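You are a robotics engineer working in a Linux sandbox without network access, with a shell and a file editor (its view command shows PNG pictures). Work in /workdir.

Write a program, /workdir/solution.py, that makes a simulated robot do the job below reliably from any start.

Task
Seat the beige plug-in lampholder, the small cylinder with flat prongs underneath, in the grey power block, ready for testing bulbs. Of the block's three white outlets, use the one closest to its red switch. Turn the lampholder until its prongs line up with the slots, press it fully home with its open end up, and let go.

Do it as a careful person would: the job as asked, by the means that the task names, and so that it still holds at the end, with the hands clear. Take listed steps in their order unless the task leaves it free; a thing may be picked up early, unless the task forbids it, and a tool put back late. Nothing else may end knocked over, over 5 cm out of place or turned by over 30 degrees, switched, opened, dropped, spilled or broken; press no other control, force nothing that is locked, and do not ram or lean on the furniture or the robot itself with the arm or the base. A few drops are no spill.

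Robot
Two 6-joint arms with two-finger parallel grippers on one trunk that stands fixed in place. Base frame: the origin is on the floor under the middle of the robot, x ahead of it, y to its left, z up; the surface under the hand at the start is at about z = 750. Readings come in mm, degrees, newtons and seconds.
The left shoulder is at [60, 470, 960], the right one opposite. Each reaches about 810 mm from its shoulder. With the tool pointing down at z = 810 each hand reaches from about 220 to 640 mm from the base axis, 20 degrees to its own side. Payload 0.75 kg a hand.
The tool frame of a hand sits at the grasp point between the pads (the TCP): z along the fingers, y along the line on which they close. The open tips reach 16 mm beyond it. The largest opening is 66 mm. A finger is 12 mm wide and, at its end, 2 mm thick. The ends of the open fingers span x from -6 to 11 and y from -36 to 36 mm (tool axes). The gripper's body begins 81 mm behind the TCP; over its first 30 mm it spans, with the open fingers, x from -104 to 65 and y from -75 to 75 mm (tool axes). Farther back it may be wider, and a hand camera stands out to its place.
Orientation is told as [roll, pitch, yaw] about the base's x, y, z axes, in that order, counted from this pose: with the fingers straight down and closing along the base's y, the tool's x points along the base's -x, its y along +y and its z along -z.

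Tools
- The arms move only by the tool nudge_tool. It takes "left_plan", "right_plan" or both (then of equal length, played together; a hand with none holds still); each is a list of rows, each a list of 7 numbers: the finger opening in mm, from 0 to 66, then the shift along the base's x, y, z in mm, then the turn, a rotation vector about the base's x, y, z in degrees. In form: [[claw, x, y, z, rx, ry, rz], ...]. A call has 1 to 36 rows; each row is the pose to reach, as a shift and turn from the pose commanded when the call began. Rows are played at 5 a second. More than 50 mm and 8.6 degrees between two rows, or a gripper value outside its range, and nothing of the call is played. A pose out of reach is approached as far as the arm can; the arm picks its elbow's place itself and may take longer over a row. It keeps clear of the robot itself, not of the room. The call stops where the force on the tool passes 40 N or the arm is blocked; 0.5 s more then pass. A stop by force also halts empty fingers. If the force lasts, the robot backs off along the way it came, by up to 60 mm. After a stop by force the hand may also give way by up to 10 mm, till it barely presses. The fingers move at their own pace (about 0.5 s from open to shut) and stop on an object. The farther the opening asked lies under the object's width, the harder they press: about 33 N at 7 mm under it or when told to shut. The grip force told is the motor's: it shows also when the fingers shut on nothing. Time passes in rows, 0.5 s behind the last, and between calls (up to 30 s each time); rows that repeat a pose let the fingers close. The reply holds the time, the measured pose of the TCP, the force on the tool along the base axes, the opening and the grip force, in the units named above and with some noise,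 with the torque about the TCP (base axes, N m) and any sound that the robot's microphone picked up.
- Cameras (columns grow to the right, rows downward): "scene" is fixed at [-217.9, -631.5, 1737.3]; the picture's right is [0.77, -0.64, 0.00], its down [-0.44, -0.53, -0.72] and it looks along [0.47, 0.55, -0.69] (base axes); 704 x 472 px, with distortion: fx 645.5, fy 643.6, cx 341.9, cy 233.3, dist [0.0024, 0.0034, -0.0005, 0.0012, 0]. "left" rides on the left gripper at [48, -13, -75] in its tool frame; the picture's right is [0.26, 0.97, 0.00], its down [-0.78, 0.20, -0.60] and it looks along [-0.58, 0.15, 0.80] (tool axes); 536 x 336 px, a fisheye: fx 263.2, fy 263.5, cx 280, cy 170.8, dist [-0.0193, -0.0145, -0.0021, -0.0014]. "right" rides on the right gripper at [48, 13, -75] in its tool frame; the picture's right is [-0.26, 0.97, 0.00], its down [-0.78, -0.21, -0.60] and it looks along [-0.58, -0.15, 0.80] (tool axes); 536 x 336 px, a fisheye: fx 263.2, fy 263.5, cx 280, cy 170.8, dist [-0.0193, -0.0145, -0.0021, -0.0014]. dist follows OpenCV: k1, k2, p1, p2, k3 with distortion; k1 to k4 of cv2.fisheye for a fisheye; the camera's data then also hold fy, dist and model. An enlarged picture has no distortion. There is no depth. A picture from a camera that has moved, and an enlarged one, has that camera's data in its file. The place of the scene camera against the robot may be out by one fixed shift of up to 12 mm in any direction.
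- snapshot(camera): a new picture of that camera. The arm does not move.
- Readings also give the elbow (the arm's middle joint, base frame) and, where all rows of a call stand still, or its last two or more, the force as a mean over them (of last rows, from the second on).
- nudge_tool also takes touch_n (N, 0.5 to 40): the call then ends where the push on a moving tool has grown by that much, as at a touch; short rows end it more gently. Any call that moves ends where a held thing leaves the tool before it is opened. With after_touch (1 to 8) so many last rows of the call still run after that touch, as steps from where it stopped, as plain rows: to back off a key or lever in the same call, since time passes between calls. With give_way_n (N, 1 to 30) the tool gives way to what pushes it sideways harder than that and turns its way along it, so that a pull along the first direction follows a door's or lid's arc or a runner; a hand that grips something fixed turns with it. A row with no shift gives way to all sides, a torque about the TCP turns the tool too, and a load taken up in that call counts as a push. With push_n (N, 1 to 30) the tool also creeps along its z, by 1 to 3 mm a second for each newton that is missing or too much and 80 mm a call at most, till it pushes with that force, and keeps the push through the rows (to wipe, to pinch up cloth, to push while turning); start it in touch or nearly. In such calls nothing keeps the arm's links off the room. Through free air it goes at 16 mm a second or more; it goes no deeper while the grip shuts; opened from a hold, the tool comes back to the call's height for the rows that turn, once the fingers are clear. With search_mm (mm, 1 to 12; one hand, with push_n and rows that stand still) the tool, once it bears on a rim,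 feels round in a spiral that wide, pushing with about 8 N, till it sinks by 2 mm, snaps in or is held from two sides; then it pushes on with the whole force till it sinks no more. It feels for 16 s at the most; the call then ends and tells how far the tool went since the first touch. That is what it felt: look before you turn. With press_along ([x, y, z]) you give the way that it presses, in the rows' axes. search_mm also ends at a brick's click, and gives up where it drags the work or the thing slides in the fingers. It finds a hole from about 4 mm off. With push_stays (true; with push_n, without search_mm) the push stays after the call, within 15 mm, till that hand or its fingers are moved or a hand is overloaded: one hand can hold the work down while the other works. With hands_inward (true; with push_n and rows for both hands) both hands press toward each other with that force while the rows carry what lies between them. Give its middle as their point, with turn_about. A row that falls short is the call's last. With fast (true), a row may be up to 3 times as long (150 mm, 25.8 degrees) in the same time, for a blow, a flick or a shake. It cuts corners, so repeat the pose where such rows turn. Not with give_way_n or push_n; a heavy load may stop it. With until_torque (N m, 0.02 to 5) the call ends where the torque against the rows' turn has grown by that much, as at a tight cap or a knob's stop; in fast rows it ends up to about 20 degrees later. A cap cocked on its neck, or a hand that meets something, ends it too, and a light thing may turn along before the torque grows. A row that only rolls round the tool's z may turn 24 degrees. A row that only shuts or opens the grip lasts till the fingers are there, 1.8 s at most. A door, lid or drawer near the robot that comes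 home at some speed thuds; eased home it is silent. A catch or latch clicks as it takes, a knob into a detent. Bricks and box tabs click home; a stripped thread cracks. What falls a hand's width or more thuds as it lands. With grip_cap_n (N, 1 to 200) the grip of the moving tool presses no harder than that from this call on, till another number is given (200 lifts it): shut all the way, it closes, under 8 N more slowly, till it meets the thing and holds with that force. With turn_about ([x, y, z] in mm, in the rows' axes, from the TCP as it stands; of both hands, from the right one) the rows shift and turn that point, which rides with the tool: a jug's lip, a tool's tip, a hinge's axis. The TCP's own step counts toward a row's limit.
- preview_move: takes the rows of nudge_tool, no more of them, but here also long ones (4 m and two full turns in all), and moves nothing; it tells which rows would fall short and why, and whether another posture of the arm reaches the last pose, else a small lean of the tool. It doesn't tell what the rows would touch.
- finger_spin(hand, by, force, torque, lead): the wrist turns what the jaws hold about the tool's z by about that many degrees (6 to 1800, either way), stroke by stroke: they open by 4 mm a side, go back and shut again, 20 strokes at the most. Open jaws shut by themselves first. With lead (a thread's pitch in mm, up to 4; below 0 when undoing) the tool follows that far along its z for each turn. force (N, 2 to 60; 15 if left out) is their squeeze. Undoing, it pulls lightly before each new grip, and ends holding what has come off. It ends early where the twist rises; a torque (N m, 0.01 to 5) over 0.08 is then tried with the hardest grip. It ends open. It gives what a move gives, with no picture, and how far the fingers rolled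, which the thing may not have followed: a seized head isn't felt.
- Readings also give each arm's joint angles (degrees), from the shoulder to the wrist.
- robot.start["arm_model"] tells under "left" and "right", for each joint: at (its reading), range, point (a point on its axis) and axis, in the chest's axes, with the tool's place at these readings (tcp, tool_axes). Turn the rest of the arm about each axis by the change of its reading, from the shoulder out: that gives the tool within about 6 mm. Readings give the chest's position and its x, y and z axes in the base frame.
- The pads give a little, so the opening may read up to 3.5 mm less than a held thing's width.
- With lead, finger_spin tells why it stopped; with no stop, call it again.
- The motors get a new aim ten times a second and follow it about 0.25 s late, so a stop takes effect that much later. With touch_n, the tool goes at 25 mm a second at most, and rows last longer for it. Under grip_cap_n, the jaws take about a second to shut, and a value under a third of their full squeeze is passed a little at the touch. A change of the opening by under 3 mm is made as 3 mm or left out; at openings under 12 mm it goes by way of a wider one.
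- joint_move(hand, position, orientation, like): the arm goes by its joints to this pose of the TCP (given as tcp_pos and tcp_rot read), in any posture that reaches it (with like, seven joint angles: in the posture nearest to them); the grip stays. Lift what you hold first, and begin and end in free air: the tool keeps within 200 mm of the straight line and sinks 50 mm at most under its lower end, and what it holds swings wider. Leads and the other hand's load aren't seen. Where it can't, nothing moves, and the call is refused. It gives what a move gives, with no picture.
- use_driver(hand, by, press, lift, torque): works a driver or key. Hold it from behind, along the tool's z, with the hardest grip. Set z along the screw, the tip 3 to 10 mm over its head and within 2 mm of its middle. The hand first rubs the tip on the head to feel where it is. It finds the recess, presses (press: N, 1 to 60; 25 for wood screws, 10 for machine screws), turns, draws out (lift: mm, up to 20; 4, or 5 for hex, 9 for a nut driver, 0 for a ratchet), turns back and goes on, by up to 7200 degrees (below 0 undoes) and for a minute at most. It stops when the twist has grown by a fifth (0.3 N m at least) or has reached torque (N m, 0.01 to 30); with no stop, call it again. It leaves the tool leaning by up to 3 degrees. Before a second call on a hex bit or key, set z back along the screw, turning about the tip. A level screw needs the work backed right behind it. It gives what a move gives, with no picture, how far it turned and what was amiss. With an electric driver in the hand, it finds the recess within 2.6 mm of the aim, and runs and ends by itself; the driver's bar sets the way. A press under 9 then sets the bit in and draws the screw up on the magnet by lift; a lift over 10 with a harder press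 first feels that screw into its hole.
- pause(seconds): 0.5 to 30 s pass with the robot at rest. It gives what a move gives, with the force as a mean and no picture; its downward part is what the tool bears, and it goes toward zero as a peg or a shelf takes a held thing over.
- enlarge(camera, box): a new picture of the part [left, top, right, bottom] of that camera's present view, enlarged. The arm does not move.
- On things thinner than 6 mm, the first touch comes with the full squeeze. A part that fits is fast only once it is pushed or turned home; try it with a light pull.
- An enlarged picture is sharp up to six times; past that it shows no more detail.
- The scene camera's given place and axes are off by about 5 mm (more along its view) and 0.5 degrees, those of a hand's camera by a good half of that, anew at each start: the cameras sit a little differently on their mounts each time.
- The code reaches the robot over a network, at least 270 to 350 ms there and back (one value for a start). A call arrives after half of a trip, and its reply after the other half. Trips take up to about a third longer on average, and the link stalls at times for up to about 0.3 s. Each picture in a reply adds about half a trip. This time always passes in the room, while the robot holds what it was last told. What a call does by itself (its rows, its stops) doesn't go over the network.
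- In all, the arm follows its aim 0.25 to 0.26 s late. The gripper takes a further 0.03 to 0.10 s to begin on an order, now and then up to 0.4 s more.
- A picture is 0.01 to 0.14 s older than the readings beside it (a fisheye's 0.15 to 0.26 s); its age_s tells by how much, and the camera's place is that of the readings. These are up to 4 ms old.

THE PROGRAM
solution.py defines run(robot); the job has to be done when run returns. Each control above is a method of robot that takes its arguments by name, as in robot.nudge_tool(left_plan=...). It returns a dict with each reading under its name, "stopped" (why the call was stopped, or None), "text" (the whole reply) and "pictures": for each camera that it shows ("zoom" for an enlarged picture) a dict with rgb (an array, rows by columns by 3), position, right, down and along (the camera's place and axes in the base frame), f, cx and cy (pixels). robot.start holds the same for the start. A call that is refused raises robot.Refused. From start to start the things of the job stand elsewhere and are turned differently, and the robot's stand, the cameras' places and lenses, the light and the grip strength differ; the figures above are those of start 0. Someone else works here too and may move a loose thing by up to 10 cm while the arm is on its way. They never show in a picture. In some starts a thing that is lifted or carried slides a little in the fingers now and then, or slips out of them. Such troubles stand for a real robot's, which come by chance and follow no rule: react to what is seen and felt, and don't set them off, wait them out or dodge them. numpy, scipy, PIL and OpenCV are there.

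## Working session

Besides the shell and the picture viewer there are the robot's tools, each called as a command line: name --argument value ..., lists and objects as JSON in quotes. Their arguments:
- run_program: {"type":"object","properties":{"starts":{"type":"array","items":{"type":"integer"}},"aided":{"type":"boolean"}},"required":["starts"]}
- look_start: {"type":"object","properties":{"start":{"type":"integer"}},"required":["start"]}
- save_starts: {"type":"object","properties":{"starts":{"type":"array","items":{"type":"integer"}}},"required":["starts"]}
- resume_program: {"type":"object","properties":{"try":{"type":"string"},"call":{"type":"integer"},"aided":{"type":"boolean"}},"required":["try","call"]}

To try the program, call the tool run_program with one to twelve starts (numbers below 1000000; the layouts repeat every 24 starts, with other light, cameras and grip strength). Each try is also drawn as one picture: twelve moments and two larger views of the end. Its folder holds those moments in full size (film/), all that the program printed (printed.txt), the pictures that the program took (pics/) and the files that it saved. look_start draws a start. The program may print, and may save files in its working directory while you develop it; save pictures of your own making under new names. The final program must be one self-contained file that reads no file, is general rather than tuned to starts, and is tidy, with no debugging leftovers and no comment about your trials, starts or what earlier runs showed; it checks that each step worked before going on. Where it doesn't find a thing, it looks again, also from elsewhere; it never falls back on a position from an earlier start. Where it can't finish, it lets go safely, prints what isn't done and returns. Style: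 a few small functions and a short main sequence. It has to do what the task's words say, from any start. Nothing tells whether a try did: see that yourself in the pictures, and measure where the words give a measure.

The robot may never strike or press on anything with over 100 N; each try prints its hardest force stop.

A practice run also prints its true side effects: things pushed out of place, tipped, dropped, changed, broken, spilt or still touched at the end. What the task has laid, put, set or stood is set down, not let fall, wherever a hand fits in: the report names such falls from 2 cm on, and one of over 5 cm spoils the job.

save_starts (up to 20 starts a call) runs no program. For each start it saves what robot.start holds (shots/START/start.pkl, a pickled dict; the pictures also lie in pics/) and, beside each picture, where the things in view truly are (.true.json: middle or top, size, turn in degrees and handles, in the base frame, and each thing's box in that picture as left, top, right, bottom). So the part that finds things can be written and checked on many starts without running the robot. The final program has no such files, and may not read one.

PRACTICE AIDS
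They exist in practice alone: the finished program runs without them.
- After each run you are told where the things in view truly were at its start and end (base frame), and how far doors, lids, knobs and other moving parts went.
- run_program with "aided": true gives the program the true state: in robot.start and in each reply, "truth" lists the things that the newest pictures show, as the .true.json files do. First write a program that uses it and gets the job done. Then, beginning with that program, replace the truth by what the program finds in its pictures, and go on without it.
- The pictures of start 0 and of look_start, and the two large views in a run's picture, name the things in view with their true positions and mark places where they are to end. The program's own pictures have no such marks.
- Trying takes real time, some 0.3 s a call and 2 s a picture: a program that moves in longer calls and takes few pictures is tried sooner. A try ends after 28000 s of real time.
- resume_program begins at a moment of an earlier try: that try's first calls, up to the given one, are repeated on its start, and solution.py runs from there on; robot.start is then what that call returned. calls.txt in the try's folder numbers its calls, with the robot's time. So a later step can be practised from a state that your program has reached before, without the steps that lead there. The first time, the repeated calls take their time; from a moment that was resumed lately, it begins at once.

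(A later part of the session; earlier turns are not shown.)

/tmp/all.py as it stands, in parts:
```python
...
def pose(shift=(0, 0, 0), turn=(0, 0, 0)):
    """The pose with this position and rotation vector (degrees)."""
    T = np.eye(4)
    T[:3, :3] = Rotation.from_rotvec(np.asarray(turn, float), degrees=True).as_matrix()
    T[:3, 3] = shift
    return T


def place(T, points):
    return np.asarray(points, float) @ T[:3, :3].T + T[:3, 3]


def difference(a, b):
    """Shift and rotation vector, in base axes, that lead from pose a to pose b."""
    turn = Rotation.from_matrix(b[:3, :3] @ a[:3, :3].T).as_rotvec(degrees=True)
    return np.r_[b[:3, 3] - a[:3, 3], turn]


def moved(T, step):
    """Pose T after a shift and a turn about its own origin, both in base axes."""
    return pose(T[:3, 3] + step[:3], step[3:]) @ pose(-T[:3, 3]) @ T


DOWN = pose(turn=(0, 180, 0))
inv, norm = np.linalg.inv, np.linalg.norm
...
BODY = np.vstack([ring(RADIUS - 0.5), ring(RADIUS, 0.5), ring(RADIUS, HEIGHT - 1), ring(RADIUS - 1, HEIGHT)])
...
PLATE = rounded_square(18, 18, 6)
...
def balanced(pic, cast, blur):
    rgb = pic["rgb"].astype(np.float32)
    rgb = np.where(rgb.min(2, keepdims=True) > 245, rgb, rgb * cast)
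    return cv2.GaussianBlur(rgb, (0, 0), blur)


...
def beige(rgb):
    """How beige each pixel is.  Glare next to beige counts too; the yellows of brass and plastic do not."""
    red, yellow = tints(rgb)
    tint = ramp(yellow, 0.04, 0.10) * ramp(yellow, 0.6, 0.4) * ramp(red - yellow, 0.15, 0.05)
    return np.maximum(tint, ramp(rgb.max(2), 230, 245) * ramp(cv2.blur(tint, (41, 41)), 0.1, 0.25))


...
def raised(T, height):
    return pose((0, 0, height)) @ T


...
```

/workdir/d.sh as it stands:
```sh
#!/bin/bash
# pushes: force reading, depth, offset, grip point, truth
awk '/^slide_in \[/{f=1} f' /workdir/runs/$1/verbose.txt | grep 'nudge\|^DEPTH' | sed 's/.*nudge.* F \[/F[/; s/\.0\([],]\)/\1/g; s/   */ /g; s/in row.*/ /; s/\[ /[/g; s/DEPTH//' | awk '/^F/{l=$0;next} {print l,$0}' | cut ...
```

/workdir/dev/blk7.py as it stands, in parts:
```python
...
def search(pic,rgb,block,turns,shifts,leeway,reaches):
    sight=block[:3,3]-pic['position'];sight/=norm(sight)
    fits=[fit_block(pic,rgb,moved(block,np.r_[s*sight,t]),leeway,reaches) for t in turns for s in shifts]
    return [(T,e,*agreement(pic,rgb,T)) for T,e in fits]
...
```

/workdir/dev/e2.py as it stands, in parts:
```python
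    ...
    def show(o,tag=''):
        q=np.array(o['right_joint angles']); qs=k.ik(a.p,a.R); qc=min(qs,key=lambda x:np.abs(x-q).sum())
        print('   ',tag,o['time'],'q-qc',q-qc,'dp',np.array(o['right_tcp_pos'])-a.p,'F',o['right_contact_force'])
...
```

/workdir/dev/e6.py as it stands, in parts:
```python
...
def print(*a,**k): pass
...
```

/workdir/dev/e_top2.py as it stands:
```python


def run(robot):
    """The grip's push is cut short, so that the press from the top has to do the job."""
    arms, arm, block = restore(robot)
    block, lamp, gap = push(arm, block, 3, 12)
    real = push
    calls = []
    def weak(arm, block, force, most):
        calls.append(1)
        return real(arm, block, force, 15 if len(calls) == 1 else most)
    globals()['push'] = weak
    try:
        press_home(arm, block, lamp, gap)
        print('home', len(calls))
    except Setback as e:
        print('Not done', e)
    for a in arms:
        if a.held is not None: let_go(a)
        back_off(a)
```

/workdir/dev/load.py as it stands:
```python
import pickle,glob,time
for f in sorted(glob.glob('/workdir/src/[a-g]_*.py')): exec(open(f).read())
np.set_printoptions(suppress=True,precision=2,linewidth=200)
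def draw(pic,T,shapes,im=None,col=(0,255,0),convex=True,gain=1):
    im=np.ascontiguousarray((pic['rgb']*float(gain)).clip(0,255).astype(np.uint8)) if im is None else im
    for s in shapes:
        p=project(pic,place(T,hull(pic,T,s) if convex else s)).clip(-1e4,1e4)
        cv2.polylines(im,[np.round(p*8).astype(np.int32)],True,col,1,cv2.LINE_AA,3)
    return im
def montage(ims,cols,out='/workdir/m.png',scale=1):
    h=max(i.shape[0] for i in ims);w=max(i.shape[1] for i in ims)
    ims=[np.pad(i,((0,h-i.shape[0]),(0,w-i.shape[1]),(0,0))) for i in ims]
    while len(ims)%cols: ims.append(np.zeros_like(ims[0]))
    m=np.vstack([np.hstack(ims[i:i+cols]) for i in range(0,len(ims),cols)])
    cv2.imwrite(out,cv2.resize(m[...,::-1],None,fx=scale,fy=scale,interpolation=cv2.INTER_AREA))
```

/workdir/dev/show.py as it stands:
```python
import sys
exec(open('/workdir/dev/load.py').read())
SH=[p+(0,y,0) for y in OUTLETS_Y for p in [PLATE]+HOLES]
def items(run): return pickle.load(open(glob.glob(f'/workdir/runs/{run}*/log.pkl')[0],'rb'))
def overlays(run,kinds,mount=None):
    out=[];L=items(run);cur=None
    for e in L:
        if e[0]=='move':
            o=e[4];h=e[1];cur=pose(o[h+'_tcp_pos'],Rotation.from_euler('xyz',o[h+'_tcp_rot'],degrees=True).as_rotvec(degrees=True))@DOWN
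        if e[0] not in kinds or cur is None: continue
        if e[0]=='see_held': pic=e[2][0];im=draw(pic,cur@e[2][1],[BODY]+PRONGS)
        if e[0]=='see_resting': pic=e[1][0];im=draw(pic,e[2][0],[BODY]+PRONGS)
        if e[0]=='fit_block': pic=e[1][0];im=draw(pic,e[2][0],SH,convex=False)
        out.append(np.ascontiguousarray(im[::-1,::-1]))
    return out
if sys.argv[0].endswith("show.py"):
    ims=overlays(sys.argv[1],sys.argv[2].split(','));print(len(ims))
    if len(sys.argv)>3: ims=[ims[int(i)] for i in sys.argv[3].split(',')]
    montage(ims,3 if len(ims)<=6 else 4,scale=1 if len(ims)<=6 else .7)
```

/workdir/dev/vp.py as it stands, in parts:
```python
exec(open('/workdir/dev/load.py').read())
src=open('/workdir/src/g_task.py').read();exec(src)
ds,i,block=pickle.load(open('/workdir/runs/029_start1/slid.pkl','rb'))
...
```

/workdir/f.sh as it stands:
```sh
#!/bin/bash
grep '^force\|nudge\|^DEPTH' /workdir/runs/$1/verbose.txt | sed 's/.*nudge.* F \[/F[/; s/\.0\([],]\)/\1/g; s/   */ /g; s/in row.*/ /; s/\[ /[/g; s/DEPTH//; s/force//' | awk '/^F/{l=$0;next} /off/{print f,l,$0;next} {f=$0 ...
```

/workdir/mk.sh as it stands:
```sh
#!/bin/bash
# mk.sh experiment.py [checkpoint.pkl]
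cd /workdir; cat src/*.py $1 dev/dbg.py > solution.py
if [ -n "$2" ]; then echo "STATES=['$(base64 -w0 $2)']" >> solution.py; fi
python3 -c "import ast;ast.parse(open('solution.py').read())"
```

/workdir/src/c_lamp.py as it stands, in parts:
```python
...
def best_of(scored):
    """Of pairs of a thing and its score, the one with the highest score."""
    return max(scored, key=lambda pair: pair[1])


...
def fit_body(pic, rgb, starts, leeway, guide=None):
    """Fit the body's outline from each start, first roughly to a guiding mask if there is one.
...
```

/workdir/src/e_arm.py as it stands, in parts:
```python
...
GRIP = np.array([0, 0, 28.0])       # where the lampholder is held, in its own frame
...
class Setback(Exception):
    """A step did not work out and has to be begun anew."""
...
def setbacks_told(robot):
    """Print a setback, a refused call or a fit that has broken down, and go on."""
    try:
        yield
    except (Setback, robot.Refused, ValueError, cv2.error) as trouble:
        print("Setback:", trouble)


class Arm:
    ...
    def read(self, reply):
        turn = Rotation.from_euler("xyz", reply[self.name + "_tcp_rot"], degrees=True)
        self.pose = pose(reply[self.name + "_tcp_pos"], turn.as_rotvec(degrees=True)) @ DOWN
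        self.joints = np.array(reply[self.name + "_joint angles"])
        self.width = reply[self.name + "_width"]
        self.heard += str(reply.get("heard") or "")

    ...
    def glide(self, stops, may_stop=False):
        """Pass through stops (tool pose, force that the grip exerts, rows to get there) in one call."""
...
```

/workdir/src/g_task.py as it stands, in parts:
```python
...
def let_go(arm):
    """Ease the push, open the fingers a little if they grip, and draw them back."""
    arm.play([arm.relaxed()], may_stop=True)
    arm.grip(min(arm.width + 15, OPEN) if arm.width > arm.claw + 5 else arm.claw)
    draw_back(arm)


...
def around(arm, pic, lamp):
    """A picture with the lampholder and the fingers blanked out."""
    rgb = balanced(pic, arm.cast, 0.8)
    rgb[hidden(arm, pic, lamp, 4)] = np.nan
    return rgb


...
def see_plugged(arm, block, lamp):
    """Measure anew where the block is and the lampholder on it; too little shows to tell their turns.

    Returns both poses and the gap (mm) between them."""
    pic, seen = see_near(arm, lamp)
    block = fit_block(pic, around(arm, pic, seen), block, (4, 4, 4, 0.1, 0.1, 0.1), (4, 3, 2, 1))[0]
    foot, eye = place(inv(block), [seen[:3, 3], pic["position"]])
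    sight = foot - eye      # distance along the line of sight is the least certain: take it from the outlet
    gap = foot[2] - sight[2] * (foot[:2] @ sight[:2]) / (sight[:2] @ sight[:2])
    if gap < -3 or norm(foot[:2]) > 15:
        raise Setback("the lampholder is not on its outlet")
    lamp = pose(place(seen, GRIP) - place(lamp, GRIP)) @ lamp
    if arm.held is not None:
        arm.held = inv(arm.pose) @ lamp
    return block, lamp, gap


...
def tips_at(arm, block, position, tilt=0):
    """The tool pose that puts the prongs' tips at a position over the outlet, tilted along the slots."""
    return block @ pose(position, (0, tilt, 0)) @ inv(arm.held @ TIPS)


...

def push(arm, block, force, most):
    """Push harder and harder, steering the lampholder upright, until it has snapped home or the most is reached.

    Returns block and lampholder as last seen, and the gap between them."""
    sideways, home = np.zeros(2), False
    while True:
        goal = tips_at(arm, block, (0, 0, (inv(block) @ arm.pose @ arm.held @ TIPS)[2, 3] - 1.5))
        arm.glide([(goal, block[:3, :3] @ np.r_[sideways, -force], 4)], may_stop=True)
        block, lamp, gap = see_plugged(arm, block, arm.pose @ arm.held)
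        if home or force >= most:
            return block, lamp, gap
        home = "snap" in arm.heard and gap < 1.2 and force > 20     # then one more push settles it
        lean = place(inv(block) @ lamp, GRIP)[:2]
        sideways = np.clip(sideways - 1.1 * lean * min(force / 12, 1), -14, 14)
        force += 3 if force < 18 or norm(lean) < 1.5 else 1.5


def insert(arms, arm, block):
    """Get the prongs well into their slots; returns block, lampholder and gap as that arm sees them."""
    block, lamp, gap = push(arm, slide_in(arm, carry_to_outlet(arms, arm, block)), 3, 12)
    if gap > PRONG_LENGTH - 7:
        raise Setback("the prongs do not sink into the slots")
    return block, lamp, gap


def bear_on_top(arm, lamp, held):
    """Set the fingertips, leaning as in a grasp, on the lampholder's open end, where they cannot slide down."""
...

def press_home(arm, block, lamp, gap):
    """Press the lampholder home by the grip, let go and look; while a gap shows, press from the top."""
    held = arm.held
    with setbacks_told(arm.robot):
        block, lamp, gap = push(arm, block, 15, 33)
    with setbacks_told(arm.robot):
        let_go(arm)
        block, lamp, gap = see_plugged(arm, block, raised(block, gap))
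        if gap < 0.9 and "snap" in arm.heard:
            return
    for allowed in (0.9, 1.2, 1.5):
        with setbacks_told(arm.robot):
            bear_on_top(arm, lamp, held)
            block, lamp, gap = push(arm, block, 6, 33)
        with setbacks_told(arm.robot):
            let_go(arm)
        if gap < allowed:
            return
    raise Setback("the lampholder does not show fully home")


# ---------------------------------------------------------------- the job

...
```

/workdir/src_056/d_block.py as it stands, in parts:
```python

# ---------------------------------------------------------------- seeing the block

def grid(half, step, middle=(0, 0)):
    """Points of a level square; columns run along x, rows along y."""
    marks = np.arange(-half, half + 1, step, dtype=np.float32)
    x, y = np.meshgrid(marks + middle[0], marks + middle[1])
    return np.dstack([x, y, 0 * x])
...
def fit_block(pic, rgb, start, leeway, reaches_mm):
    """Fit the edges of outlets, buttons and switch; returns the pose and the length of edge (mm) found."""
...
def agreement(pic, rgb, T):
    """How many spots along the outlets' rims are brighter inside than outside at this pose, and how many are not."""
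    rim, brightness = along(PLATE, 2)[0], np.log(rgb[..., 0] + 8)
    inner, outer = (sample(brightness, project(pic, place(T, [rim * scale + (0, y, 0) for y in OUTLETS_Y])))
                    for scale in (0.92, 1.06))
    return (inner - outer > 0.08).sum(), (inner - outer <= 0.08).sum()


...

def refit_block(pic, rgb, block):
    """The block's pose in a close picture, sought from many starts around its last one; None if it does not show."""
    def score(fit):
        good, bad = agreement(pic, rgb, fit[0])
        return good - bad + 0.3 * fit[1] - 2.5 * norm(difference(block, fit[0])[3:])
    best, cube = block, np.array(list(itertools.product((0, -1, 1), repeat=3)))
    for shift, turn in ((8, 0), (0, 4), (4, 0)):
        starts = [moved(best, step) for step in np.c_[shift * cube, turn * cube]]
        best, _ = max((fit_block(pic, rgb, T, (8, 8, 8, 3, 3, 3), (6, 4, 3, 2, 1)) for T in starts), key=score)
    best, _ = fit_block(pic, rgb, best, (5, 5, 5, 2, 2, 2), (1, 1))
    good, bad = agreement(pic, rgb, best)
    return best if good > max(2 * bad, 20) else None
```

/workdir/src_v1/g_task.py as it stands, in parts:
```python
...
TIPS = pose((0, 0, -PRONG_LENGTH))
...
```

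```bash
cd /workdir && python3 - <<'EOF'
import re
p='src/d_block.py';s=open(p).read()
old=s[s.index('def refit_block'):]
new='''def best_fit(pic, rgb, block, starts, leeway, reaches_mm, cost):
    """The best of the block's fits from these starts; each mm and degree away from its last pose has a cost."""
    def score(fit):
        good, bad = agreement(pic, rgb, fit[0])
        return good - bad + 0.3 * fit[1] - np.dot(cost, norm(difference(block, fit[0]).reshape(2, 3), axis=1))
    return max((fit_block(pic, rgb, T, leeway, reaches_mm) for T in starts), key=score)[0]


def refit_block(pic, rgb, block):
    """The block's pose in a close picture, sought from many starts around its last one; None if it does not show."""
    best = block
    for shift, turn in ((8, 0), (0, 4), (4, 0)):
        starts = [moved(best, step) for step in np.c_[shift * CUBE, turn * CUBE]]
        best = best_fit(pic, rgb, block, starts, (8, 8, 8, 3, 3, 3), (6, 4, 3, 2, 1), (0, 2.5))
    best, _ = fit_block(pic, rgb, best, (5, 5, 5, 2, 2, 2), (1, 1))
    good, bad = agreement(pic, rgb, best)
    return best if good > max(2 * bad, 20) else None


def track_block(pic, rgb, block):
    """The block's pose within some mm of its last one, and turned as before; None if it does not show there."""
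    for starts in [block], [pose(3 * shift) @ block for shift in CUBE]:
        best = best_fit(pic, rgb, block, starts, (4, 4, 4, 0.1, 0.1, 0.1), (4, 3, 2, 1), (3, 0))
        good, bad = agreement(pic, rgb, best)
        if bad <= 0.2 * good:
            break
    return best if bad <= 0.7 * good else None
'''
s=s.replace(old,new)
s=s.replace('''# ---------------------------------------------------------------- seeing the block

''','''# ---------------------------------------------------------------- seeing the block

CUBE = np.array(list(itertools.product((0, -1, 1), repeat=3)))


''')
open(p,'w').write(s)

p='src/g_task.py';s=open(p).read()
s=s.replace('''    block = fit_block(pic, around(arm, pic, seen), block, (4, 4, 4, 0.1, 0.1, 0.1), (4, 3, 2, 1))[0]
''','''    block = track_block(pic, around(arm, pic, seen), block)
    if block is None:
        raise Setback("the outlet does not show around the lampholder")
''')
open(p,'w').write(s)
EOF
grep -n "CUBE" src/*.py dev/*.py | head
```

```text
src/d_block.py:5:CUBE = np.array(list(itertools.product((0, -1, 1), repeat=3)))
src/d_block.py:103:        starts = [moved(best, step) for step in np.c_[shift * CUBE, turn * CUBE]]
src/d_block.py:112:    for starts in [block], [pose(3 * shift) @ block for shift in CUBE]:
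dev/evplug.py:5:CUBE=np.array(list(itertools.product((0,-1,1),repeat=3)))
dev/evplug.py:21:        for s in 3*CUBE:
```

```bash
cd /workdir && cat > dev/evplug4.py <<'EOF'
exec(open('/workdir/dev/load.py').read())
R=pickle.load(open('/workdir/res_plug.pkl','rb'));print(len(R))
def gapof(block,seen,eye):
    foot, eye = place(inv(block), [seen[:3, 3], eye]);sight=foot-eye
    return foot[2] - sight[2] * (foot[:2] @ sight[:2]) / (sight[:2] @ sight[:2])
for r in R:
    if r['w']<38: continue
    b=max(r['fits'],key=lambda f:f[2]-f[3]+.3*f[1]-3*norm(f[0][:3,3]-r['start'][:3,3]));f0=r['fits'][0]
    g0,g1=gapof(f0[0],r['seen'],r['eye']),gapof(b[0],r['seen'],r['eye'])
    print(r['run'],r['k'],'w%.0f'%r['w'],*f0[1:],'|',*b[1:],'gap %.1f %.1f'%(g0,g1),r['truth'],place(inv(f0[0])@r['seen'],GRIP)[:2].round(1), 'dist %.0f'%norm(r['eye']-r['seen'][:3,3]))
EOF
python3 dev/evplug4.py; for d in 056_start121 056_start123 056_start132 050_start107; do echo $d; ./d.sh $d | cut -c1-120; done
```

```text
216
043_start22 15 w49 151 42 1 | 151 42 1 gap -0.2 -0.2 ([491.0, -45.0, 803.0], 90.0, 0) [ 1.2 -0.2] dist 135
043_start46 12 w49 174 44 0 | 181 44 0 gap 0.3 0.3 ([490.0, -45.0, 803.0], 86.0, 0) [-2.   1.2] dist 135
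043_start50 12 w49 372 108 0 | 372 108 0 gap 0.1 0.1 ([540.0, -95.0, 802.0], 89.0, 0) [0.5 1.1] dist 138
043_start52 12 w49 188 48 1 | 186 49 1 gap 0.3 0.3 ([489.0, -45.0, 803.0], -93.0, 1) [-1.5  0.9] dist 142
043_start62 10 w49 320 90 4 | 322 90 4 gap 0.5 0.5 ([490.0, -96.0, 803.0], -89.0, 2) [ 0.2 -0.1] dist 139
043_start64 12 w49 190 50 1 | 198 50 1 gap 0.3 0.3 ([540.0, -45.0, 803.0], 93.0, 0) [-1.1 -0.3] dist 136
045_start20 5 w49 252 86 3 | 255 87 3 gap 4.4 4.4 ([539.0, 4.0, 807.0], -88.0, 3) [-0.7 -1.9] dist 143
046_start22 5 w49 139 39 13 | 140 40 12 gap 4.9 4.9 ([490.0, -45.0, 808.0], 89.0, 1) [ 0.2 -1. ] dist 138
047_start64 5 w49 205 67 4 | 211 68 4 gap 6.2 6.2 ([541.0, -45.0, 808.0], 93.0, 2) [0.4 0.1] dist 136
050_start101 10 w49 217 52 6 | 198 62 1 gap 1.3 1.5 ([491.0, -46.0, 804.0], -92.0, 3) [ 1.1 -0.7] dist 138
050_start102 10 w49 209 56 1 | 211 56 1 gap 0.4 0.4 ([491.0, 5.0, 802.0], -91.0, 0) [0.9 0.1] dist 143
050_start105 13 w49 202 58 7 | 205 58 7 gap 0.2 0.1 ([489.0, 5.0, 803.0], -90.0, 0) [-0.4 -0. ] dist 140
050_start106 13 w49 167 44 2 | 173 44 2 gap 0.0 0.0 ([489.0, 6.0, 803.0], -90.0, 2) [-1.1  1. ] dist 139
050_start107 15 w49 176 46 2 | 181 47 1 gap 0.1 0.3 ([540.0, 5.0, 803.0], -89.0, 0) [ 0.9 -0.3] dist 137
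050_start109 13 w48 161 41 1 | 171 41 1 gap 0.5 0.5 ([490.0, -95.0, 803.0], 90.0, 0) [-0.6 -0.6] dist 142
053_start101 0 w49 186 52 3 | 186 53 3 gap 2.0 1.9 ([491.0, -46.0, 804.0], -92.0, 3) [-0.1  0.1] dist 135
054_start101 0 w49 186 52 3 | 186 53 3 gap 2.0 1.9 ([491.0, -46.0, 804.0], -92.0, 3) [-0.1  0.1] dist 135
055_start107 5 w49 177 47 10 | 181 47 10 gap 5.4 5.4 ([539.0, 4.0, 808.0], -91.0, 2) [-0.2 -1.3] dist 138
056_start120 8 w41 193 58 16 | 193 59 16 gap 4.8 4.8 ([488.0, -96.0, 807.0], 92.0, 4) [-2.  -2.3] dist 152
056_start121 15 w49 392 110 7 | 394 110 7 gap 4.5 4.5 ([490.0, -45.0, 807.0], -92.0, 1) [0.6 1.7] dist 135
056_start123 13 w48 150 39 1 | 153 39 1 gap 0.2 0.2 ([490.0, 5.0, 803.0], -89.0, 1) [ 0.5 -0.6] dist 134
056_start128 12 w49 120 40 3 | 122 40 3 gap 0.3 0.3 ([490.0, -45.0, 803.0], -92.0, 1) [-0.4  0.3] dist 139
056_start129 12 w49 107 43 2 | 107 44 2 gap -0.0 0.0 ([490.0, 5.0, 803.0], -92.0, 1) [-0.5  0.9] dist 137
056_start132 13 w49 189 52 11 | 193 52 11 gap -0.1 -0.1 ([540.0, 5.0, 802.0], 91.0, 0) [-0.6 -1.3] dist 140
056_start121
F[12.1, 8.2, 2.5] w 34.3   10.2 off [0.6 1.8] grip [-1.2 1.1 4.2] ([489, -45, 809], -91, 1)
F[5.7, 8.6, 7.3] w 34.3   10.6 off [-0.1 0.1] grip [-1.1 0.9 3.8] ([489, -45, 809], -91, 0)
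F[-9.1, -4.6, 13.5] w 34.3   10.5 off [-0.3 0.2] grip [-1.2 0.8 3.5] ([489, -45, 809], -91, 1)
F[-5, -1.8, 18.1] w 34.3   10.9 off [-0. -0.4] grip [-1.2 1.2 3.5] ([489, -45, 808], -91, 0)
F[-3.7, -0.7, 20.7] w 34.3   11.1 off [0.2 0.9] grip [-1.3 1.2 3.9] ([490, -45, 808], -91, 1)
F[4.8, 8.4, 20.2] w 34.3   11.9 off [0.4 -0. ] grip [-1.4 0.8 3.7] ([490, -45, 807], -91, 1)
F[-0.8, 1.4, 23.6] w 34.3   12.2 off [-1. -1.3] grip [-2.9 1. 2.1] ([489, -46, 807], -91, 3)
F[-6.8, -3.6, 27] w 34.3   11.8 off [-1.3 -1.7] grip [-2.8 1.1 1. ] ([489, -46, 807], -91, 2)
F[-8.7, -6.3, 27.2] w 34.3   12.0 off [-1.1 -1.5] grip [-3.1 0.8 1. ] ([489, -46, 807], -91, 2)
F[-8.7, -8.7, 27.3] w 34.3   12.0 off [-1.9 -1.5] grip [-4.2 1.4 -0.3] ([489, -46, 807], -92, 2)
F[-8.8, -6.5, 26.8] w 34.3   11.9 off [-2.2 -2. ] grip [-8.2 0.9 -3.7] ([489, -46, 807], -92, 2)
F[-12.8, -6.8, 31] w 34.0   12.2 off [-1.1 -1. ] grip [-12.4 0.6 -5.6] ([489, -45, 807], -92, 2)
F[-2.2, -3.5, 4] w 33.7 stopped    12.2 off [-1.6 -0.8] grip [-12.9 1.1 -6.8] ([489, -45, 807], -92, 1)
F[-0.2, -1.6, 2.3] w 33.7 stopped    12.1 off [-1.2 -0.5] grip [-13.4 0.8 -6.4] ([490, -45, 807], -92, 1)
F[10.3, 9.6, -10.6] w 49.0   12.0 off [0.5 1.7] grip [-6.9 3.5 38. ] ([490, -45, 807], -92, 1)
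F[6.3, 7.4, 12.1] w 13.6   12.1 off [-0.2 0.6] grip [17.6 1.2 18.8] ([490, -45, 807], -92, 1)
F[-12.1, -8.5, 18.1] w 13.6   12.2 off [-0. 0.5] grip [17.2 1.4 19.4] ([490, -45, 806], -92, 0)
F[0.4, 6.1, 18.9] w 13.6   12.2 off [0.3 0.2] grip [17.3 1.2 18.7] ([490, -45, 806], -92, 0)
F[-8.2, -5.6, 22.4] w 13.6   12.3 off [0.4 0. ] grip [17.1 1.6 19.1] ([490, -45, 806], -92, 0)
F[-7.4, -4.4, 23.1] w 13.6   14.7 off [-0.4 -0.8] grip [16.7 2. 19.2] ([490, -46, 804], -92, 2)
F[0.6, 3, 22.5] w 13.6 HEARD snap  16.1 off [-0.6 -1.8] grip [16.8 1.8 18.8] ([490, -46, 803], -92, 2)
F[-11.9, -10.8, 27.9] w 13.3   15.9 off [-0.4 -0.8] grip [16.1 1.8 19. ] ([490, -45, 803], -92, 2)
056_start123
F[15.7, -11.6, 3.1] w 33.3   9.5 off [0.4 -0.2] grip [0.3 0.5 3.3] ([490, 4, 809], -90, 2)
F[4, -2, 11.3] w 33.3   9.9 off [0.2 -0.1] grip [0.3 0.6 3.2] ([490, 4, 809], -89, 2)
F[-3.3, 1.2, 14.7] w 33.3   9.9 off [-0.1 -0.3] grip [-0.1 0.7 3.3] ([490, 4, 808], -90, 2)
F[-2.3, 0.1, 17.3] w 33.3   10.1 off [0.1 -0.2] grip [-0. 0.5 3.4] ([490, 4, 808], -90, 2)
F[1.8, -2.4, 16] w 33.3   10.7 off [-0.1 -0.5] grip [0.2 0.6 3.3] ([490, 4, 808], -90, 2)
F[-2.2, -2.3, 19.5] w 33.3   11.0 off [-0.3 -0.2] grip [-0.1 0.6 3.2] ([490, 4, 807], -90, 2)
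F[-2, -5.5, 23.5] w 33.3   11.2 off [-0.2 -0. ] grip [0.2 0.6 3.2] ([490, 4, 807], -90, 1)
F[3.7, -9.9, 25.1] w 33.3   11.6 off [-0.3 0.5] grip [0.2 0.6 3.2] ([490, 5, 807], -90, 1)
F[-3.3, -3.5, 26.4] w 33.3   13.8 off [-1.7 2.6] grip [0.4 0.6 2.9] ([489, 6, 804], -90, 2)
F[-11.9, 6.9, 31.6] w 33.3 HEARD snap  15.1 off [-1.8 2.7] grip [0.1 0.5 2.5] ([489, 6, 803], -90, 3)
F[-14.3, 10.3, 32.1] w 33.3   15.4 off [-1.2 1.3] grip [-0.5 0.4 2.9] ([490, 5, 803], -90, 1)
F[-12.1, 9.8, 34.5] w 33.3   15.5 off [-0.4 0.4] grip [-0.9 0.8 3.1] ([490, 5, 803], -90, 1)
F[13.9, -12.9, -9.1] w 48.2   16.3 off [0.5 -0.6] grip [6. -1.1 40.5] ([490, 5, 803], -89, 1)
056_start132
F[16.8, 12.4, 5.9] w 34.2   7.8 off [0.6 1. ] grip [-3.8 2.2 1. ] ([540, 7, 809], 91, 5)
F[12, 10.9, 10] w 34.2   8.3 off [0.2 1.2] grip [-3.8 2.4 1.2] ([540, 7, 809], 91, 4)
F[-7.8, -2.7, 11] w 34.2   9.9 off [-0.1 -0.4] grip [-3.4 2.4 1.1] ([540, 5, 808], 91, 1)
F[15.9, 13.9, 14.6] w 34.2   10.5 off [-0.7 -1.1] grip [-3.2 2.5 0.9] ([539, 5, 808], 91, 1)
F[-13.1, -9.9, 19] w 34.2   10.7 off [-0.9 -1. ] grip [-3.2 2.4 0.7] ([539, 5, 808], 91, 1)
F[4.6, 1.8, 19.9] w 34.2   10.8 off [-0.6 -0.8] grip [-3.4 2.3 1. ] ([539, 5, 808], 91, 0)
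F[9.4, 7.6, 21.1] w 34.4   12.2 off [-1.3 -2.2] grip [-3. 2.3 0.1] ([539, 4, 806], 91, 3)
F[-12.6, -12.5, 25.3] w 34.2   12.8 off [-1.4 -1.6] grip [-3.7 2.1 0.1] ([539, 5, 806], 91, 1)
F[2.7, -2.5, 24.7] w 34.2   12.8 off [-1. -0.6] grip [-4.4 1.8 0.6] ([539, 6, 805], 91, 1)
F[2.5, 0.2, 25.6] w 34.2   13.8 off [-0.7 -0.3] grip [-4.2 2.5 0.2] ([540, 6, 805], 91, 1)
F[-12.5, -8.7, 27.1] w 34.2 HEARD snap  15.7 off [-0.9 -1.7] grip [-4.5 2.1 -0.1] ([540, 5, 802], 90, 0)
F[-6.4, -7.7, 31.6] w 34.2   15.7 off [-0.9 -1.9] grip [-4.8 1.9 -0.1] ([540, 5, 802], 90, 0)
F[17.6, 14.1, -8.7] w 49.2   16.5 off [-0.5 -1.3] grip [2.2 -1.4 41.9] ([540, 5, 802], 91, 0)
050_start107
F[11.4, -6.8, 4.9] w 34.3   9.8 off [-0.1 -0.1] grip [-0.6 0.6 1.7] ([540, 4, 809], -91, 2)
F[-0.1, 1.8, 11] w 34.3   10.1 off [-0.4 -0.3] grip [-0.6 0.9 1.8] ([540, 4, 809], -91, 1)
F[-9.5, 4.6, 12.7] w 34.3   10.1 off [-0.4 -0.4] grip [-0.8 0.7 1.9] ([540, 4, 809], -91, 2)
F[2.5, -3.8, 13.6] w 34.3   10.7 off [-0.2 -0.1] grip [-0.7 0.9 1.5] ([540, 4, 808], -90, 1)
F[-1.2, 2.5, 16.6] w 34.3   11.1 off [-0.9 -0.2] grip [-0.8 1. 1.7] ([539, 4, 808], -91, 2)
F[2.1, -5.7, 17.2] w 34.3   10.9 off [-1.3 0.8] grip [-0.8 0.8 2. ] ([539, 5, 808], -91, 1)
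F[-2.5, -2.8, 20] w 34.3   10.8 off [-1.9 1.7] grip [-0.7 0.9 1.8] ([539, 5, 807], -91, 1)
F[-10.1, 2.4, 22.4] w 34.3   10.9 off [-2. 1.8] grip [-0.7 1. 1.8] ([539, 5, 807], -91, 1)
F[-15.1, 7.7, 25.6] w 34.3   11.1 off [-1.5 1.7] grip [-0.5 0.6 1.9] ([540, 5, 807], -90, 1)
F[-15.2, 9.2, 28.3] w 34.3   11.2 off [-1.2 1.3] grip [-0.6 0.6 1.9] ([540, 5, 807], -90, 1)
F[-14.3, 7.7, 29.4] w 34.0   11.3 off [-0.7 0.7] grip [-0.8 0.7 1.7] ([540, 4, 807], -90, 2)
F[-8.2, 2.2, 27.3] w 34.0   12.1 off [0.4 -0.9] grip [-1. 1.1 1.9] ([540, 4, 806], -89, 3)
F[2.5, -7.9, 26.1] w 34.0 HEARD snap  15.2 off [-0.6 0.8] grip [-1. 1.2 2. ] ([540, 5, 803], -90, 1)
F[-4.3, -0.5, 34.4] w 34.0   15.4 off [-0.5 1.4] grip [-1.2 1.1 1.8] ([540, 5, 803], -89, 0)
F[12.3, -10.6, -9.9] w 49.0   16.3 off [0.9 -0.4] grip [4.3 0.4 43.3] ([540, 5, 803], -89, 0)
```

```bash
cd /workdir && python3 - <<'EOF'
p='src/g_task.py';s=open(p).read()
old=s[s.index('def push(arm'):s.index('def insert(')]
new='''def push(arm, block, force, most):
    """Push harder and harder, steering the lampholder upright, till it is home, the fingers slide or the most is spent.

    Returns block and lampholder as last seen, and the gap between them."""
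    sideways, home, holds = np.zeros(2), False, []
    while True:
        goal = tips_at(arm, block, (0, 0, (inv(block) @ arm.pose @ arm.held @ TIPS)[2, 3] - 1.5))
        arm.glide([(goal, block[:3, :3] @ np.r_[sideways, -force], 4)], may_stop=True)
        block, lamp, gap = see_plugged(arm, block, arm.pose @ arm.held)
        holds.append(place(arm.held, GRIP))
        if home or force >= most or norm(holds[-1] - holds[0]) > 5:
            return block, lamp, gap
        home = "snap" in arm.heard and gap < 1.2 and force > 20     # then one more push settles it
        lean = place(inv(block) @ lamp, GRIP)[:2]
        sideways = np.clip(sideways - 1.1 * lean * min(force / 12, 1), -force / 2, force / 2).clip(-14, 14)
        force += 3 if force < 18 or norm(lean) < 1.5 else 1.5


'''
s=s.replace(old,new)
old=s[s.index('def press_home('):s.index('# ---------------------------------------------------------------- the job')]
new='''def press_home(arm, block, lamp, gap):
    """Press the lampholder home by the grip, let go and look; while a gap shows, press from the top."""
    held = arm.held
    for attempt, allowed in enumerate((1.2, 1.2, 1.2, 1.6)):
        with setbacks_told(arm.robot):
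            if attempt:
                bear_on_top(arm, lamp, held)
            block, lamp, gap = push(arm, block, 6 if attempt else 15, 33)
        with setbacks_told(arm.robot):
            let_go(arm)
            block, lamp, gap = see_plugged(arm, block, raised(block, gap))
            if gap < allowed and (attempt or "snap" in arm.heard):
                return
            if gap > 3:
                arm.heard = ""      # whatever was heard, it is not latched
    raise Setback("the lampholder does not show fully home")


'''
s=s.replace(old,new)
open(p,'w').write(s)
EOF
awk 'length>120' src/*.py
python3 - <<'EOF'
import glob,re,numpy as np
np.set_printoptions(suppress=True,precision=1)
for d in sorted(glob.glob('/workdir/runs/04[3]*')+glob.glob('/workdir/runs/05[06]*')):
    L=open(d+'/verbose.txt').read().split('\n');on=False;seg=[];segs=[];w=0
    for l in L:
        if l.startswith('insert ['): on=True;seg=[]
        m=re.search(r' w ([\d.]+)',l)
        if m: w=float(m.group(1))
        if on and l.startswith('DEPTH'):
            g=np.array(re.search(r'grip \[([^\]]*)\]',l).group(1).split(),float)
            if w>38:
                if seg: segs.append(seg)
                seg=[]
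            else: seg.append(g)
    if seg: segs.append(seg)
    print(d[-12:],[np.linalg.norm(np.array(s)-s[0],axis=1).max().round(1) for s in segs])
EOF
```

```text
/043_start22 [np.float64(1.0)]
/043_start46 [np.float64(0.9)]
/043_start50 [np.float64(1.9)]
/043_start52 [np.float64(0.4)]
/043_start62 [np.float64(1.8)]
/043_start64 [np.float64(1.0)]
050_start101 [np.float64(1.0)]
050_start102 [np.float64(1.4)]
050_start105 [np.float64(0.9)]
050_start106 [np.float64(0.8)]
050_start107 [np.float64(0.5)]
050_start109 [np.float64(2.1)]
056_start120 [np.float64(1.7), np.float64(3.6)]
056_start121 [np.float64(15.9), np.float64(1.6)]
056_start123 [np.float64(1.1)]
056_start128 [np.float64(0.6)]
056_start129 [np.float64(0.7), np.float64(26.6)]
056_start132 [np.float64(1.9)]
```

```bash
cd /workdir && ./mk.sh dev/e_top2.py runs/056_start129/slid.pkl && echo ok
```

```text
ok
```

resume_program --try "056_start129" --call 59 --aided true

```text
start 129: the program ran to its end; ended at 253 s after 97 calls; force stops 0; side effects: none; picture: runs/057_start129/film.png
truly, at the start (base frame, mm): plug-in lampholder middle [332.0, 71.0, 778.0], turned -57.0 degrees; right bench outlet middle [490.0, 5.0, 781.0], turned -90.0 degrees; dimmer knob middle [490.0, -163.0, 797.0], turned to 135.0 degrees (shut -135.0, open 135.0); power block switch middle [490.0, -92.0, 794.0], turned to -12.0 degrees (shut -12.0, open 12.0); reset button middle [480.0, -34.0, 792.0], slid to -0.0 (shut 0.0, open 3.0); pliers middle [433.0, -199.0, 758.0], turned 88.0 degrees; test button middle [500.0, -34.0, 792.0], slid to -0.0 (shut 0.0, open 3.0); insulating tape middle [500.0, -272.0, 759.0], turned -90.0 degrees; cross screwdriver middle [595.0, -175.0, 765.0], turned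 -84.0 degrees; voltage pen middle [585.0, 50.0, 759.0], turned 99.0 degrees; battery cap middle [575.0, 123.0, 759.0], turned 99.0 degrees; outlet tester middle [578.0, 209.0, 763.0], turned -107.0 degrees
truly, at the end (base frame, mm): plug-in lampholder middle [490.0, 5.0, 803.0], turned -92.0 degrees; right bench outlet middle [490.0, 5.0, 781.0], turned -90.0 degrees; reset button middle [480.0, -34.0, 792.0], slid to -0.0 (shut 0.0, open 3.0); test button middle [500.0, -34.0, 792.0], slid to -0.0 (shut 0.0, open 3.0); voltage pen button middle [588.0, 36.0, 770.0], slid to -0.0 (shut 0.0, open 2.0); voltage pen middle [585.0, 50.0, 759.0], turned 99.0 degrees; battery cap middle [575.0, 123.0, 759.0], turned 99.0 degrees; power block switch middle [490.0, -92.0, 794.0], turned to -12.0 degrees (shut -12.0, open 12.0); outlet tester middle [578.0, 209.0, 763.0], turned -107.0 degrees; dimmer knob middle [490.0, -163.0, 797.0], turned to 135.0 degrees (shut -135.0, open 135.0); chrome cover plate middle [700.0, -30.0, 760.0], turned -90.0 degrees; cross screwdriver middle [595.0, -175.0, 765.0], turned -84.0 degrees; pliers middle [433.0, -199.0, 758.0], turned 88.0 degrees; insulating tape middle [500.0, -272.0, 759.0], turned -90.0 degrees; sponge middle [600.0, -470.0, 816.0]; parts dish middle [840.0, 95.0, 771.0], turned -90.0 degrees
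truly, parts that move: dimmer knob turns from -135 (shut) to 135 (open) degrees: 135 at the start, 135 to 135 on the way, 135 at the end; power block switch turns from -12 (shut) to 12 (open) degrees: -12 at the start, -12 to -12 on the way, -12 at the end; reset button slides from 0 (shut) to 3 (open) mm: -0 at the start, -0 to -0 on the way, -0 at the end; test button slides from 0 (shut) to 3 (open) mm: -0 at the start, -0 to -0 on the way, -0 at the end; fourth lampholder turns from -2 (shut) to 2 (open) degrees: 0 at the start, 0 to 0 on the way, 0 at the end; voltage pen button slides from 0 (shut) to 2 (open) mm: -0 at the start, -0 to -0 on the way, -0 at the end
home 4
```

```bash
cd /workdir && ./f.sh 057_start129; grep SETBACK runs/057_start129/verbose.txt; cat runs/057_start129/printed.txt
```

```text
 F[15.8, -10.7, 5.4] w 33.8   9.6 off [-0. 0.5] grip [-3.8 2.8 2.4] ([490, 5, 809], -91, 1)
 F[-15.6, 12.9, 14.6] w 33.8   9.9 off [-0.2 0.4] grip [-3.9 2.9 2.4] ([490, 4, 809], -91, 1)
 F[-0.6, 1.1, 15.9] w 33.8   10.3 off [-0.3 0.1] grip [-3.5 3.1 2.3] ([490, 4, 808], -92, 2)
 F[-7.9, 3.9, 18.4] w 33.8   10.3 off [-0.2 0.1] grip [-3.5 3.1 2.2] ([490, 4, 808], -92, 2)
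 F[-6, 0, 19.1] w 33.8   10.5 off [-0.1 0. ] grip [-3.6 3.1 2.3] ([490, 4, 808], -92, 2)
 F[15.9, -12.8, -8.7] w 48.7   10.4 off [0.2 -0.4] grip [4.5 2.4 43.2] ([490, 4, 808], -92, 2)
 F[-6.2, 3.3, 12.3] w 13.7   10.0 off [-0.3 -2.3] grip [15.8 4.1 19.9] ([490, 4, 808], -91, 2)
 F[3.7, -9.1, 14] w 13.9   11.3 off [1.9 0.3] grip [15.1 2.9 21. ] ([491, 6, 807], -92, 3)
 F[10.2, -10.3, 17.2] w 13.2   11.4 off [0.5 0.2] grip [14.4 3.2 20.6] ([490, 6, 807], -93, 3)
 F[15.9, -12.3, 19.8] w 13.2   12.3 off [0.1 1.8] grip [14.5 3.3 20.8] ([490, 6, 807], -93, 3)
 F[-0.1, 5.5, 22.3] w 13.0   11.7 off [-0.9 -0.3] grip [14.2 3.4 20.9] ([489, 6, 807], -94, 3)
 F[10.7, -9.8, 24.3] w 13.0   11.7 off [-0.9 -0. ] grip [14.4 3.6 20.9] ([489, 6, 807], -94, 3)
 F[13, -14.3, 28.2] w 13.0   11.9 off [-0.6 0.1] grip [14.2 3.7 20.8] ([489, 6, 807], -93, 3)
 F[9.4, -13.6, 30.1] w 12.7   12.2 off [-0.4 0.4] grip [13.9 3.9 20.9] ([490, 6, 806], -93, 4)
 F[-0.2, -8.6, 31.6] w 12.7   12.5 off [-0.3 0.8] grip [13.9 3.5 21. ] ([490, 7, 806], -92, 4)
 F[-2.1, -5.2, 34.7] w 12.5   12.7 off [-0.3 0.9] grip [13.6 3.5 21. ] ([490, 7, 806], -92, 4)
 F[15, -12.7, -7.3] w 13.9   12.8 off [-1.2 0.8] grip [24.6 1.6 63.4] ([489, 6, 806], -91, 3)
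 F[-11.7, 8.1, 11.2] w 13.7   12.8 off [-1.1 -0.1] grip [14.3 4.1 21.6] ([489, 6, 806], -91, 3)
 F[-2.7, -3.8, 14] w 13.9   12.7 off [-0.1 -0. ] grip [14.5 4.1 21.5] ([490, 6, 806], -91, 3)
 F[5.6, -8.5, 17.8] w 13.9   12.9 off [0.5 0.1] grip [14.2 3.5 21.7] ([490, 6, 806], -91, 3)
 F[-6.5, -1.4, 19.7] w 13.7   12.9 off [0.3 0.3] grip [14.3 3.2 21.6] ([490, 6, 806], -91, 3)
 F[-3.1, -1.7, 23.1] w 13.7   13.1 off [0.2 0.3] grip [14. 3.2 21.5] ([490, 6, 806], -92, 3)
 F[-5.8, 0, 25.4] w 13.4   13.1 off [0. 0.3] grip [14.2 3.4 21.6] ([490, 6, 806], -92, 3)
 F[-1.1, -2.8, 26.7] w 13.2   14.0 off [-0. 2.] grip [14.1 3.3 21.6] ([490, 6, 805], -91, 4)
 F[2.2, 3.2, 30] w 13.2 HEARD snap  16.2 off [-0.7 1.1] grip [13.7 3.2 21.3] ([489, 6, 803], -92, 3)
 F[-6.6, 7.5, 31.4] w 13.0   16.2 off [-0.8 0.7] grip [13.8 3.2 21. ] ([489, 6, 803], -92, 2)
 F[15.5, -12.2, -8.2] w 13.9   15.1 off [-1. -0.3] grip [24.9 0.7 60.5] ([489, 5, 803], -92, 2)
 F[-16.2, 9.5, 13] w 13.9   16.1 off [-0.2 0.2] grip [14.5 3.6 21.2] ([490, 5, 803], -92, 1)
 F[-8.5, 4.7, 16.4] w 13.9   16.2 off [0.4 0.4] grip [14.5 3.2 20.9] ([490, 5, 803], -91, 1)
 F[1, 0.1, 18.4] w 13.7   16.3 off [0.2 0. ] grip [14.7 3.3 20.9] ([490, 5, 803], -92, 0)
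 F[-11.6, 5.7, 19.9] w 13.7   16.4 off [0.1 0.3] grip [14.5 3.2 20.9] ([490, 5, 803], -92, 1)
 F[0.4, -1.3, 24] w 13.4   16.4 off [0.1 0.4] grip [14.4 3.1 20.8] ([490, 5, 803], -92, 1)
 F[-7.6, 4.7, 25.4] w 13.4   16.5 off [0.1 0.4] grip [14.3 3.1 20.7] ([490, 5, 803], -92, 1)
 F[-0.3, -0.6, 29.2] w 13.2   16.6 off [0.1 0.2] grip [14.4 3. 20.7] ([490, 5, 803], -92, 1)
 F[15.4, -12.5, -8.2] w 13.9   15.3 off [0.2 -0.8] grip [26.1 -0.3 62.4] ([490, 5, 803], -92, 0)
home 4
```

```bash
cd /workdir && cat dev/showp.py; cat dev/load.py
```

```text
import sys
exec(open('/workdir/dev/show.py').read().split('if sys.argv[0]')[0])
L=[e for e in items(sys.argv[1]) if e[0]=='fit_block' and e[1][2]=='see_plugged']
print(len(L));ims=[]
for i in map(int,sys.argv[2].split(',')):
    e=L[i];pic,T,_,cast,lamp=e[1]
    im=draw(pic,T,SH,convex=False)
    if lamp is not None: im=draw(dict(pic,rgb=im),lamp,[BODY])
    ims.append(np.ascontiguousarray(im[::-1,::-1]))
montage(ims,3,scale=.9)
import pickle,glob,time
for f in sorted(glob.glob('/workdir/src/[a-g]_*.py')): exec(open(f).read())
np.set_printoptions(suppress=True,precision=2,linewidth=200)
def draw(pic,T,shapes,im=None,col=(0,255,0),convex=True,gain=1):
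    im=np.ascontiguousarray((pic['rgb']*float(gain)).clip(0,255).astype(np.uint8)) if im is None else im
    for s in shapes:
        p=project(pic,place(T,hull(pic,T,s) if convex else s)).clip(-1e4,1e4)
        cv2.polylines(im,[np.round(p*8).astype(np.int32)],True,col,1,cv2.LINE_AA,3)
    return im
def montage(ims,cols,out='/workdir/m.png',scale=1):
    h=max(i.shape[0] for i in ims);w=max(i.shape[1] for i in ims)
    ims=[np.pad(i,((0,h-i.shape[0]),(0,w-i.shape[1]),(0,0))) for i in ims]
    while len(ims)%cols: ims.append(np.zeros_like(ims[0]))
    m=np.vstack([np.hstack(ims[i:i+cols]) for i in range(0,len(ims),cols)])
    cv2.imwrite(out,cv2.resize(m[...,::-1],None,fx=scale,fy=scale,interpolation=cv2.INTER_AREA))
```

```bash
cd /workdir && cat > dev/evback.py <<'EOF'
exec(open('/workdir/dev/load.py').read())
class A: pass
def collect():
    out=[]
    for d in sorted(glob.glob('/workdir/runs/05*')+glob.glob('/workdir/runs/06*')+glob.glob('/workdir/runs/04[3567]*')):
        cur=None
        try: LOG=pickle.load(open(d+'/log.pkl','rb'))
        except Exception: continue
        for e in LOG:
            if e[0]=='move':
                o=e[4];h=e[1];cur=pose(o[h+'_tcp_pos'],Rotation.from_euler('xyz',o[h+'_tcp_rot'],degrees=True).as_rotvec(degrees=True))@DOWN;w=o[h+'_width']
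            if e[0]=='fit_block' and e[1][2]=='see_plugged' and e[1][4] is None:
                out.append(dict(run=os.path.basename(d),pic=e[1][0],start=e[1][1],T=e[2][0],cast=e[1][3],tool=cur,w=w,truth=e[3]))
    return out
import os
S=collect();pickle.dump(S,open('/workdir/set_back.pkl','wb'))
def gapof(block,seen,eye):
    foot, eye = place(inv(block), [seen[:3, 3], eye]);sight=foot-eye
    return foot[2] - sight[2] * (foot[:2] @ sight[:2]) / (sight[:2] @ sight[:2])
ims=[]
for r in S:
    pic=r['pic'];rgb=balanced(pic,r['cast'],1.2);gs=[]
    tz=r['truth'][0][2]-802.4
    for g0 in (-.5,0,1,2):
        seen,q=best_of(fit_body(pic, rgb, [raised(r['start'],tz+g0)], (8, 8, 8, 10, 10, 10), g) for g in (None, beige(rgb)))
        gs.append(gapof(r['T'],seen,pic['position']))
    rel=inv(r['T'])@seen
    print(r['run'],'w%.0f'%r['w'],r['truth'][0][2],r['truth'][2],np.round(gs,1),'q%.2f'%q,rel[:3,3].round(1),difference(pose(),rel)[3:5].round(1))
    if '129' in r['run']:
        im=draw(pic,r['T'],[PLATE],convex=False);im=draw(dict(pic,rgb=im),seen,[BODY]);ims.append(np.ascontiguousarray(im[::-1,::-1]))
montage([ims[0],ims[-1]],2,scale=1.4)
EOF
python3 dev/evback.py
```

```text
043_start22 w49 803.0 0 [0.1 0.1 0.  0.6] q0.73 [ 0.8 -0.1  0.4] [-0.5  0.6]
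043_start46 w49 803.0 0 [0.3 0.3 0.3 0.3] q0.72 [-1.3  0.5  0.9] [-1.4 -1.4]
043_start50 w49 802.0 0 [0.1 0.1 0.1 0.1] q0.69 [ 0.1  0.8 -0.3] [-0.5  0.8]
043_start52 w49 803.0 1 [-0.6 -0.6 -0.6 -0.6] q0.69 [-1.2  0.7  0.3] [-0.3  0.5]
043_start62 w49 803.0 2 [0.5 0.5 0.5 0.5] q0.71 [ 0.1 -0.5  0.7] [-0.5  0. ]
043_start64 w49 803.0 0 [-0.2 -0.2  0.3  0.3] q0.77 [-0.2  0.4  0.3] [ 1.6 -1.6]
045_start20 w49 807.0 3 [4.4 4.4 4.3 4.4] q0.83 [-0.5 -0.5  4.9] [ 2.8 -0.3]
045_start20 w14 807.0 3 [4.  4.1 4.1 4. ] q0.75 [-0.8 -0.9  5.1] [2.1 0. ]
045_start20 w14 803.0 1 [0.7 0.6 0.6 0.6] q0.71 [-0.5 -0.9  1.6] [-0.3 -0.3]
046_start22 w49 808.0 1 [4.9 4.8 5.3 4.9] q0.65 [ 0.2 -1.2  4.3] [-0.2 -0. ]
046_start22 w14 808.0 1 [5.  5.  5.  4.5] q0.60 [-1.1  1.1  5.5] [2.9 2. ]
046_start22 w14 803.0 1 [0.1 0.1 0.1 0.1] q0.76 [0.1 0.1 0.2] [-0.1  0.1]
047_start64 w49 808.0 2 [6.2 6.2 6.2 6.2] q0.85 [-0.3  0.3  6.3] [0.3 1.4]
047_start64 w14 808.0 2 [5.7 5.7 5.7 5.7] q0.78 [0.1 0.3 5.6] [-0.   3.4]
047_start64 w14 803.0 1 [1.2 1.1 1.1 1.1] q0.76 [-1.2 -0.2  1.9] [ 1.  -0.6]
050_start101 w49 804.0 3 [1.3 1.3 1.3 1.3] q0.74 [-0.7  0.2  1.6] [1.8 3.2]
050_start102 w49 802.0 0 [0.4 0.4 0.4 0.4] q0.75 [0.8 0.5 0.5] [0.8 0.3]
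050_start105 w49 803.0 0 [0.1 0.2 0.1 0.1] q0.60 [-0.7 -0.1  0.3] [ 1.7 -0. ]
050_start106 w49 803.0 2 [0.1 0.1 0.  0. ] q0.60 [-1.   1.3  1. ] [ 0.7 -0.3]
050_start107 w49 803.0 0 [0.2 0.1 0.2 0.1] q0.70 [ 0.4 -0.   0. ] [0.6 1. ]
050_start109 w48 803.0 0 [0.5 0.5 0.5 0.5] q0.65 [-0.6 -1.   1.4] [-0.7 -0.1]
051_start101 w49 802.0 0 [-0.4 -0.4 -0.4 -0.4] q0.72 [-1.1  0.2  0.1] [-0.2 -0.6]
053_start101 w49 804.0 3 [1.9 1.9 1.9 1.9] q0.80 [-0.9  0.6  2.5] [1.2 1.8]
053_start101 w14 804.0 3 [2.2 2.2 2.2 1.4] q0.75 [ 0.4 -0.8  0.8] [3.  4.2]
053_start101 w14 803.0 1 [1.2 1.1 1.2 1.1] q0.76 [-0.8  0.   1.7] [1.  0.1]
053_start101 w14 803.0 1 [1.3 1.3 1.4 1.4] q0.81 [ 1.1 -0.9  0.1] [1.2 0.6]
053_start101 w14 803.0 1 [1.4 1.4 1.4 1.4] q0.82 [ 1.2 -0.9  0.1] [1.3 0.7]
054_start101 w49 804.0 3 [1.9 1.9 1.9 1.9] q0.80 [-0.9  0.6  2.5] [1.2 1.8]
055_start107 w49 808.0 2 [5.4 5.4 5.4 5.4] q0.74 [-0.2 -0.7  5.1] [ 1.1 -0.2]
056_start120 w41 807.0 4 [4.7 4.8 4.7 4.8] q0.72 [-0.5 -1.3  4.3] [ 2.1 -3.1]
056_start121 w49 807.0 1 [4.5 4.5 4.5 8.1] q0.48 [0.9 1.7 7.4] [-0.4 -0.4]
056_start123 w48 803.0 1 [0.3 0.3 0.3 0.3] q0.67 [ 0.1 -0.   0.2] [1.2 0.8]
056_start128 w49 803.0 1 [0.3 0.3 0.4 0.1] q0.66 [-0.7  1.4  0.9] [0.9 0.2]
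056_start129 w49 803.0 1 [0.3 0.3 0.9 0.9] q0.79 [-0.   0.7  1.3] [-1.5 -1.2]
056_start132 w49 802.0 0 [-0.  -0.  -0.1 -0. ] q0.58 [-1.1 -1.9  1.5] [-1.4  1.2]
057_start129 w49 808.0 2 [5.7 5.6 6.1 6.1] q0.80 [ 0.4 -0.5  5.8] [-0.  -0.3]
057_start129 w14 806.0 3 [3.8 3.8 3.7 3.7] q0.77 [-0.5 -0.3  3.6] [-2.2 -1.3]
057_start129 w14 803.0 2 [1.4 1.5 1.5 1.4] q0.82 [-0.6 -0.5  1.1] [-0.3 -0.9]
057_start129 w14 803.0 0 [1.3 1.2 1.2 1.3] q0.77 [ 0.2 -1.   0.5] [-0.1  0. ]
```

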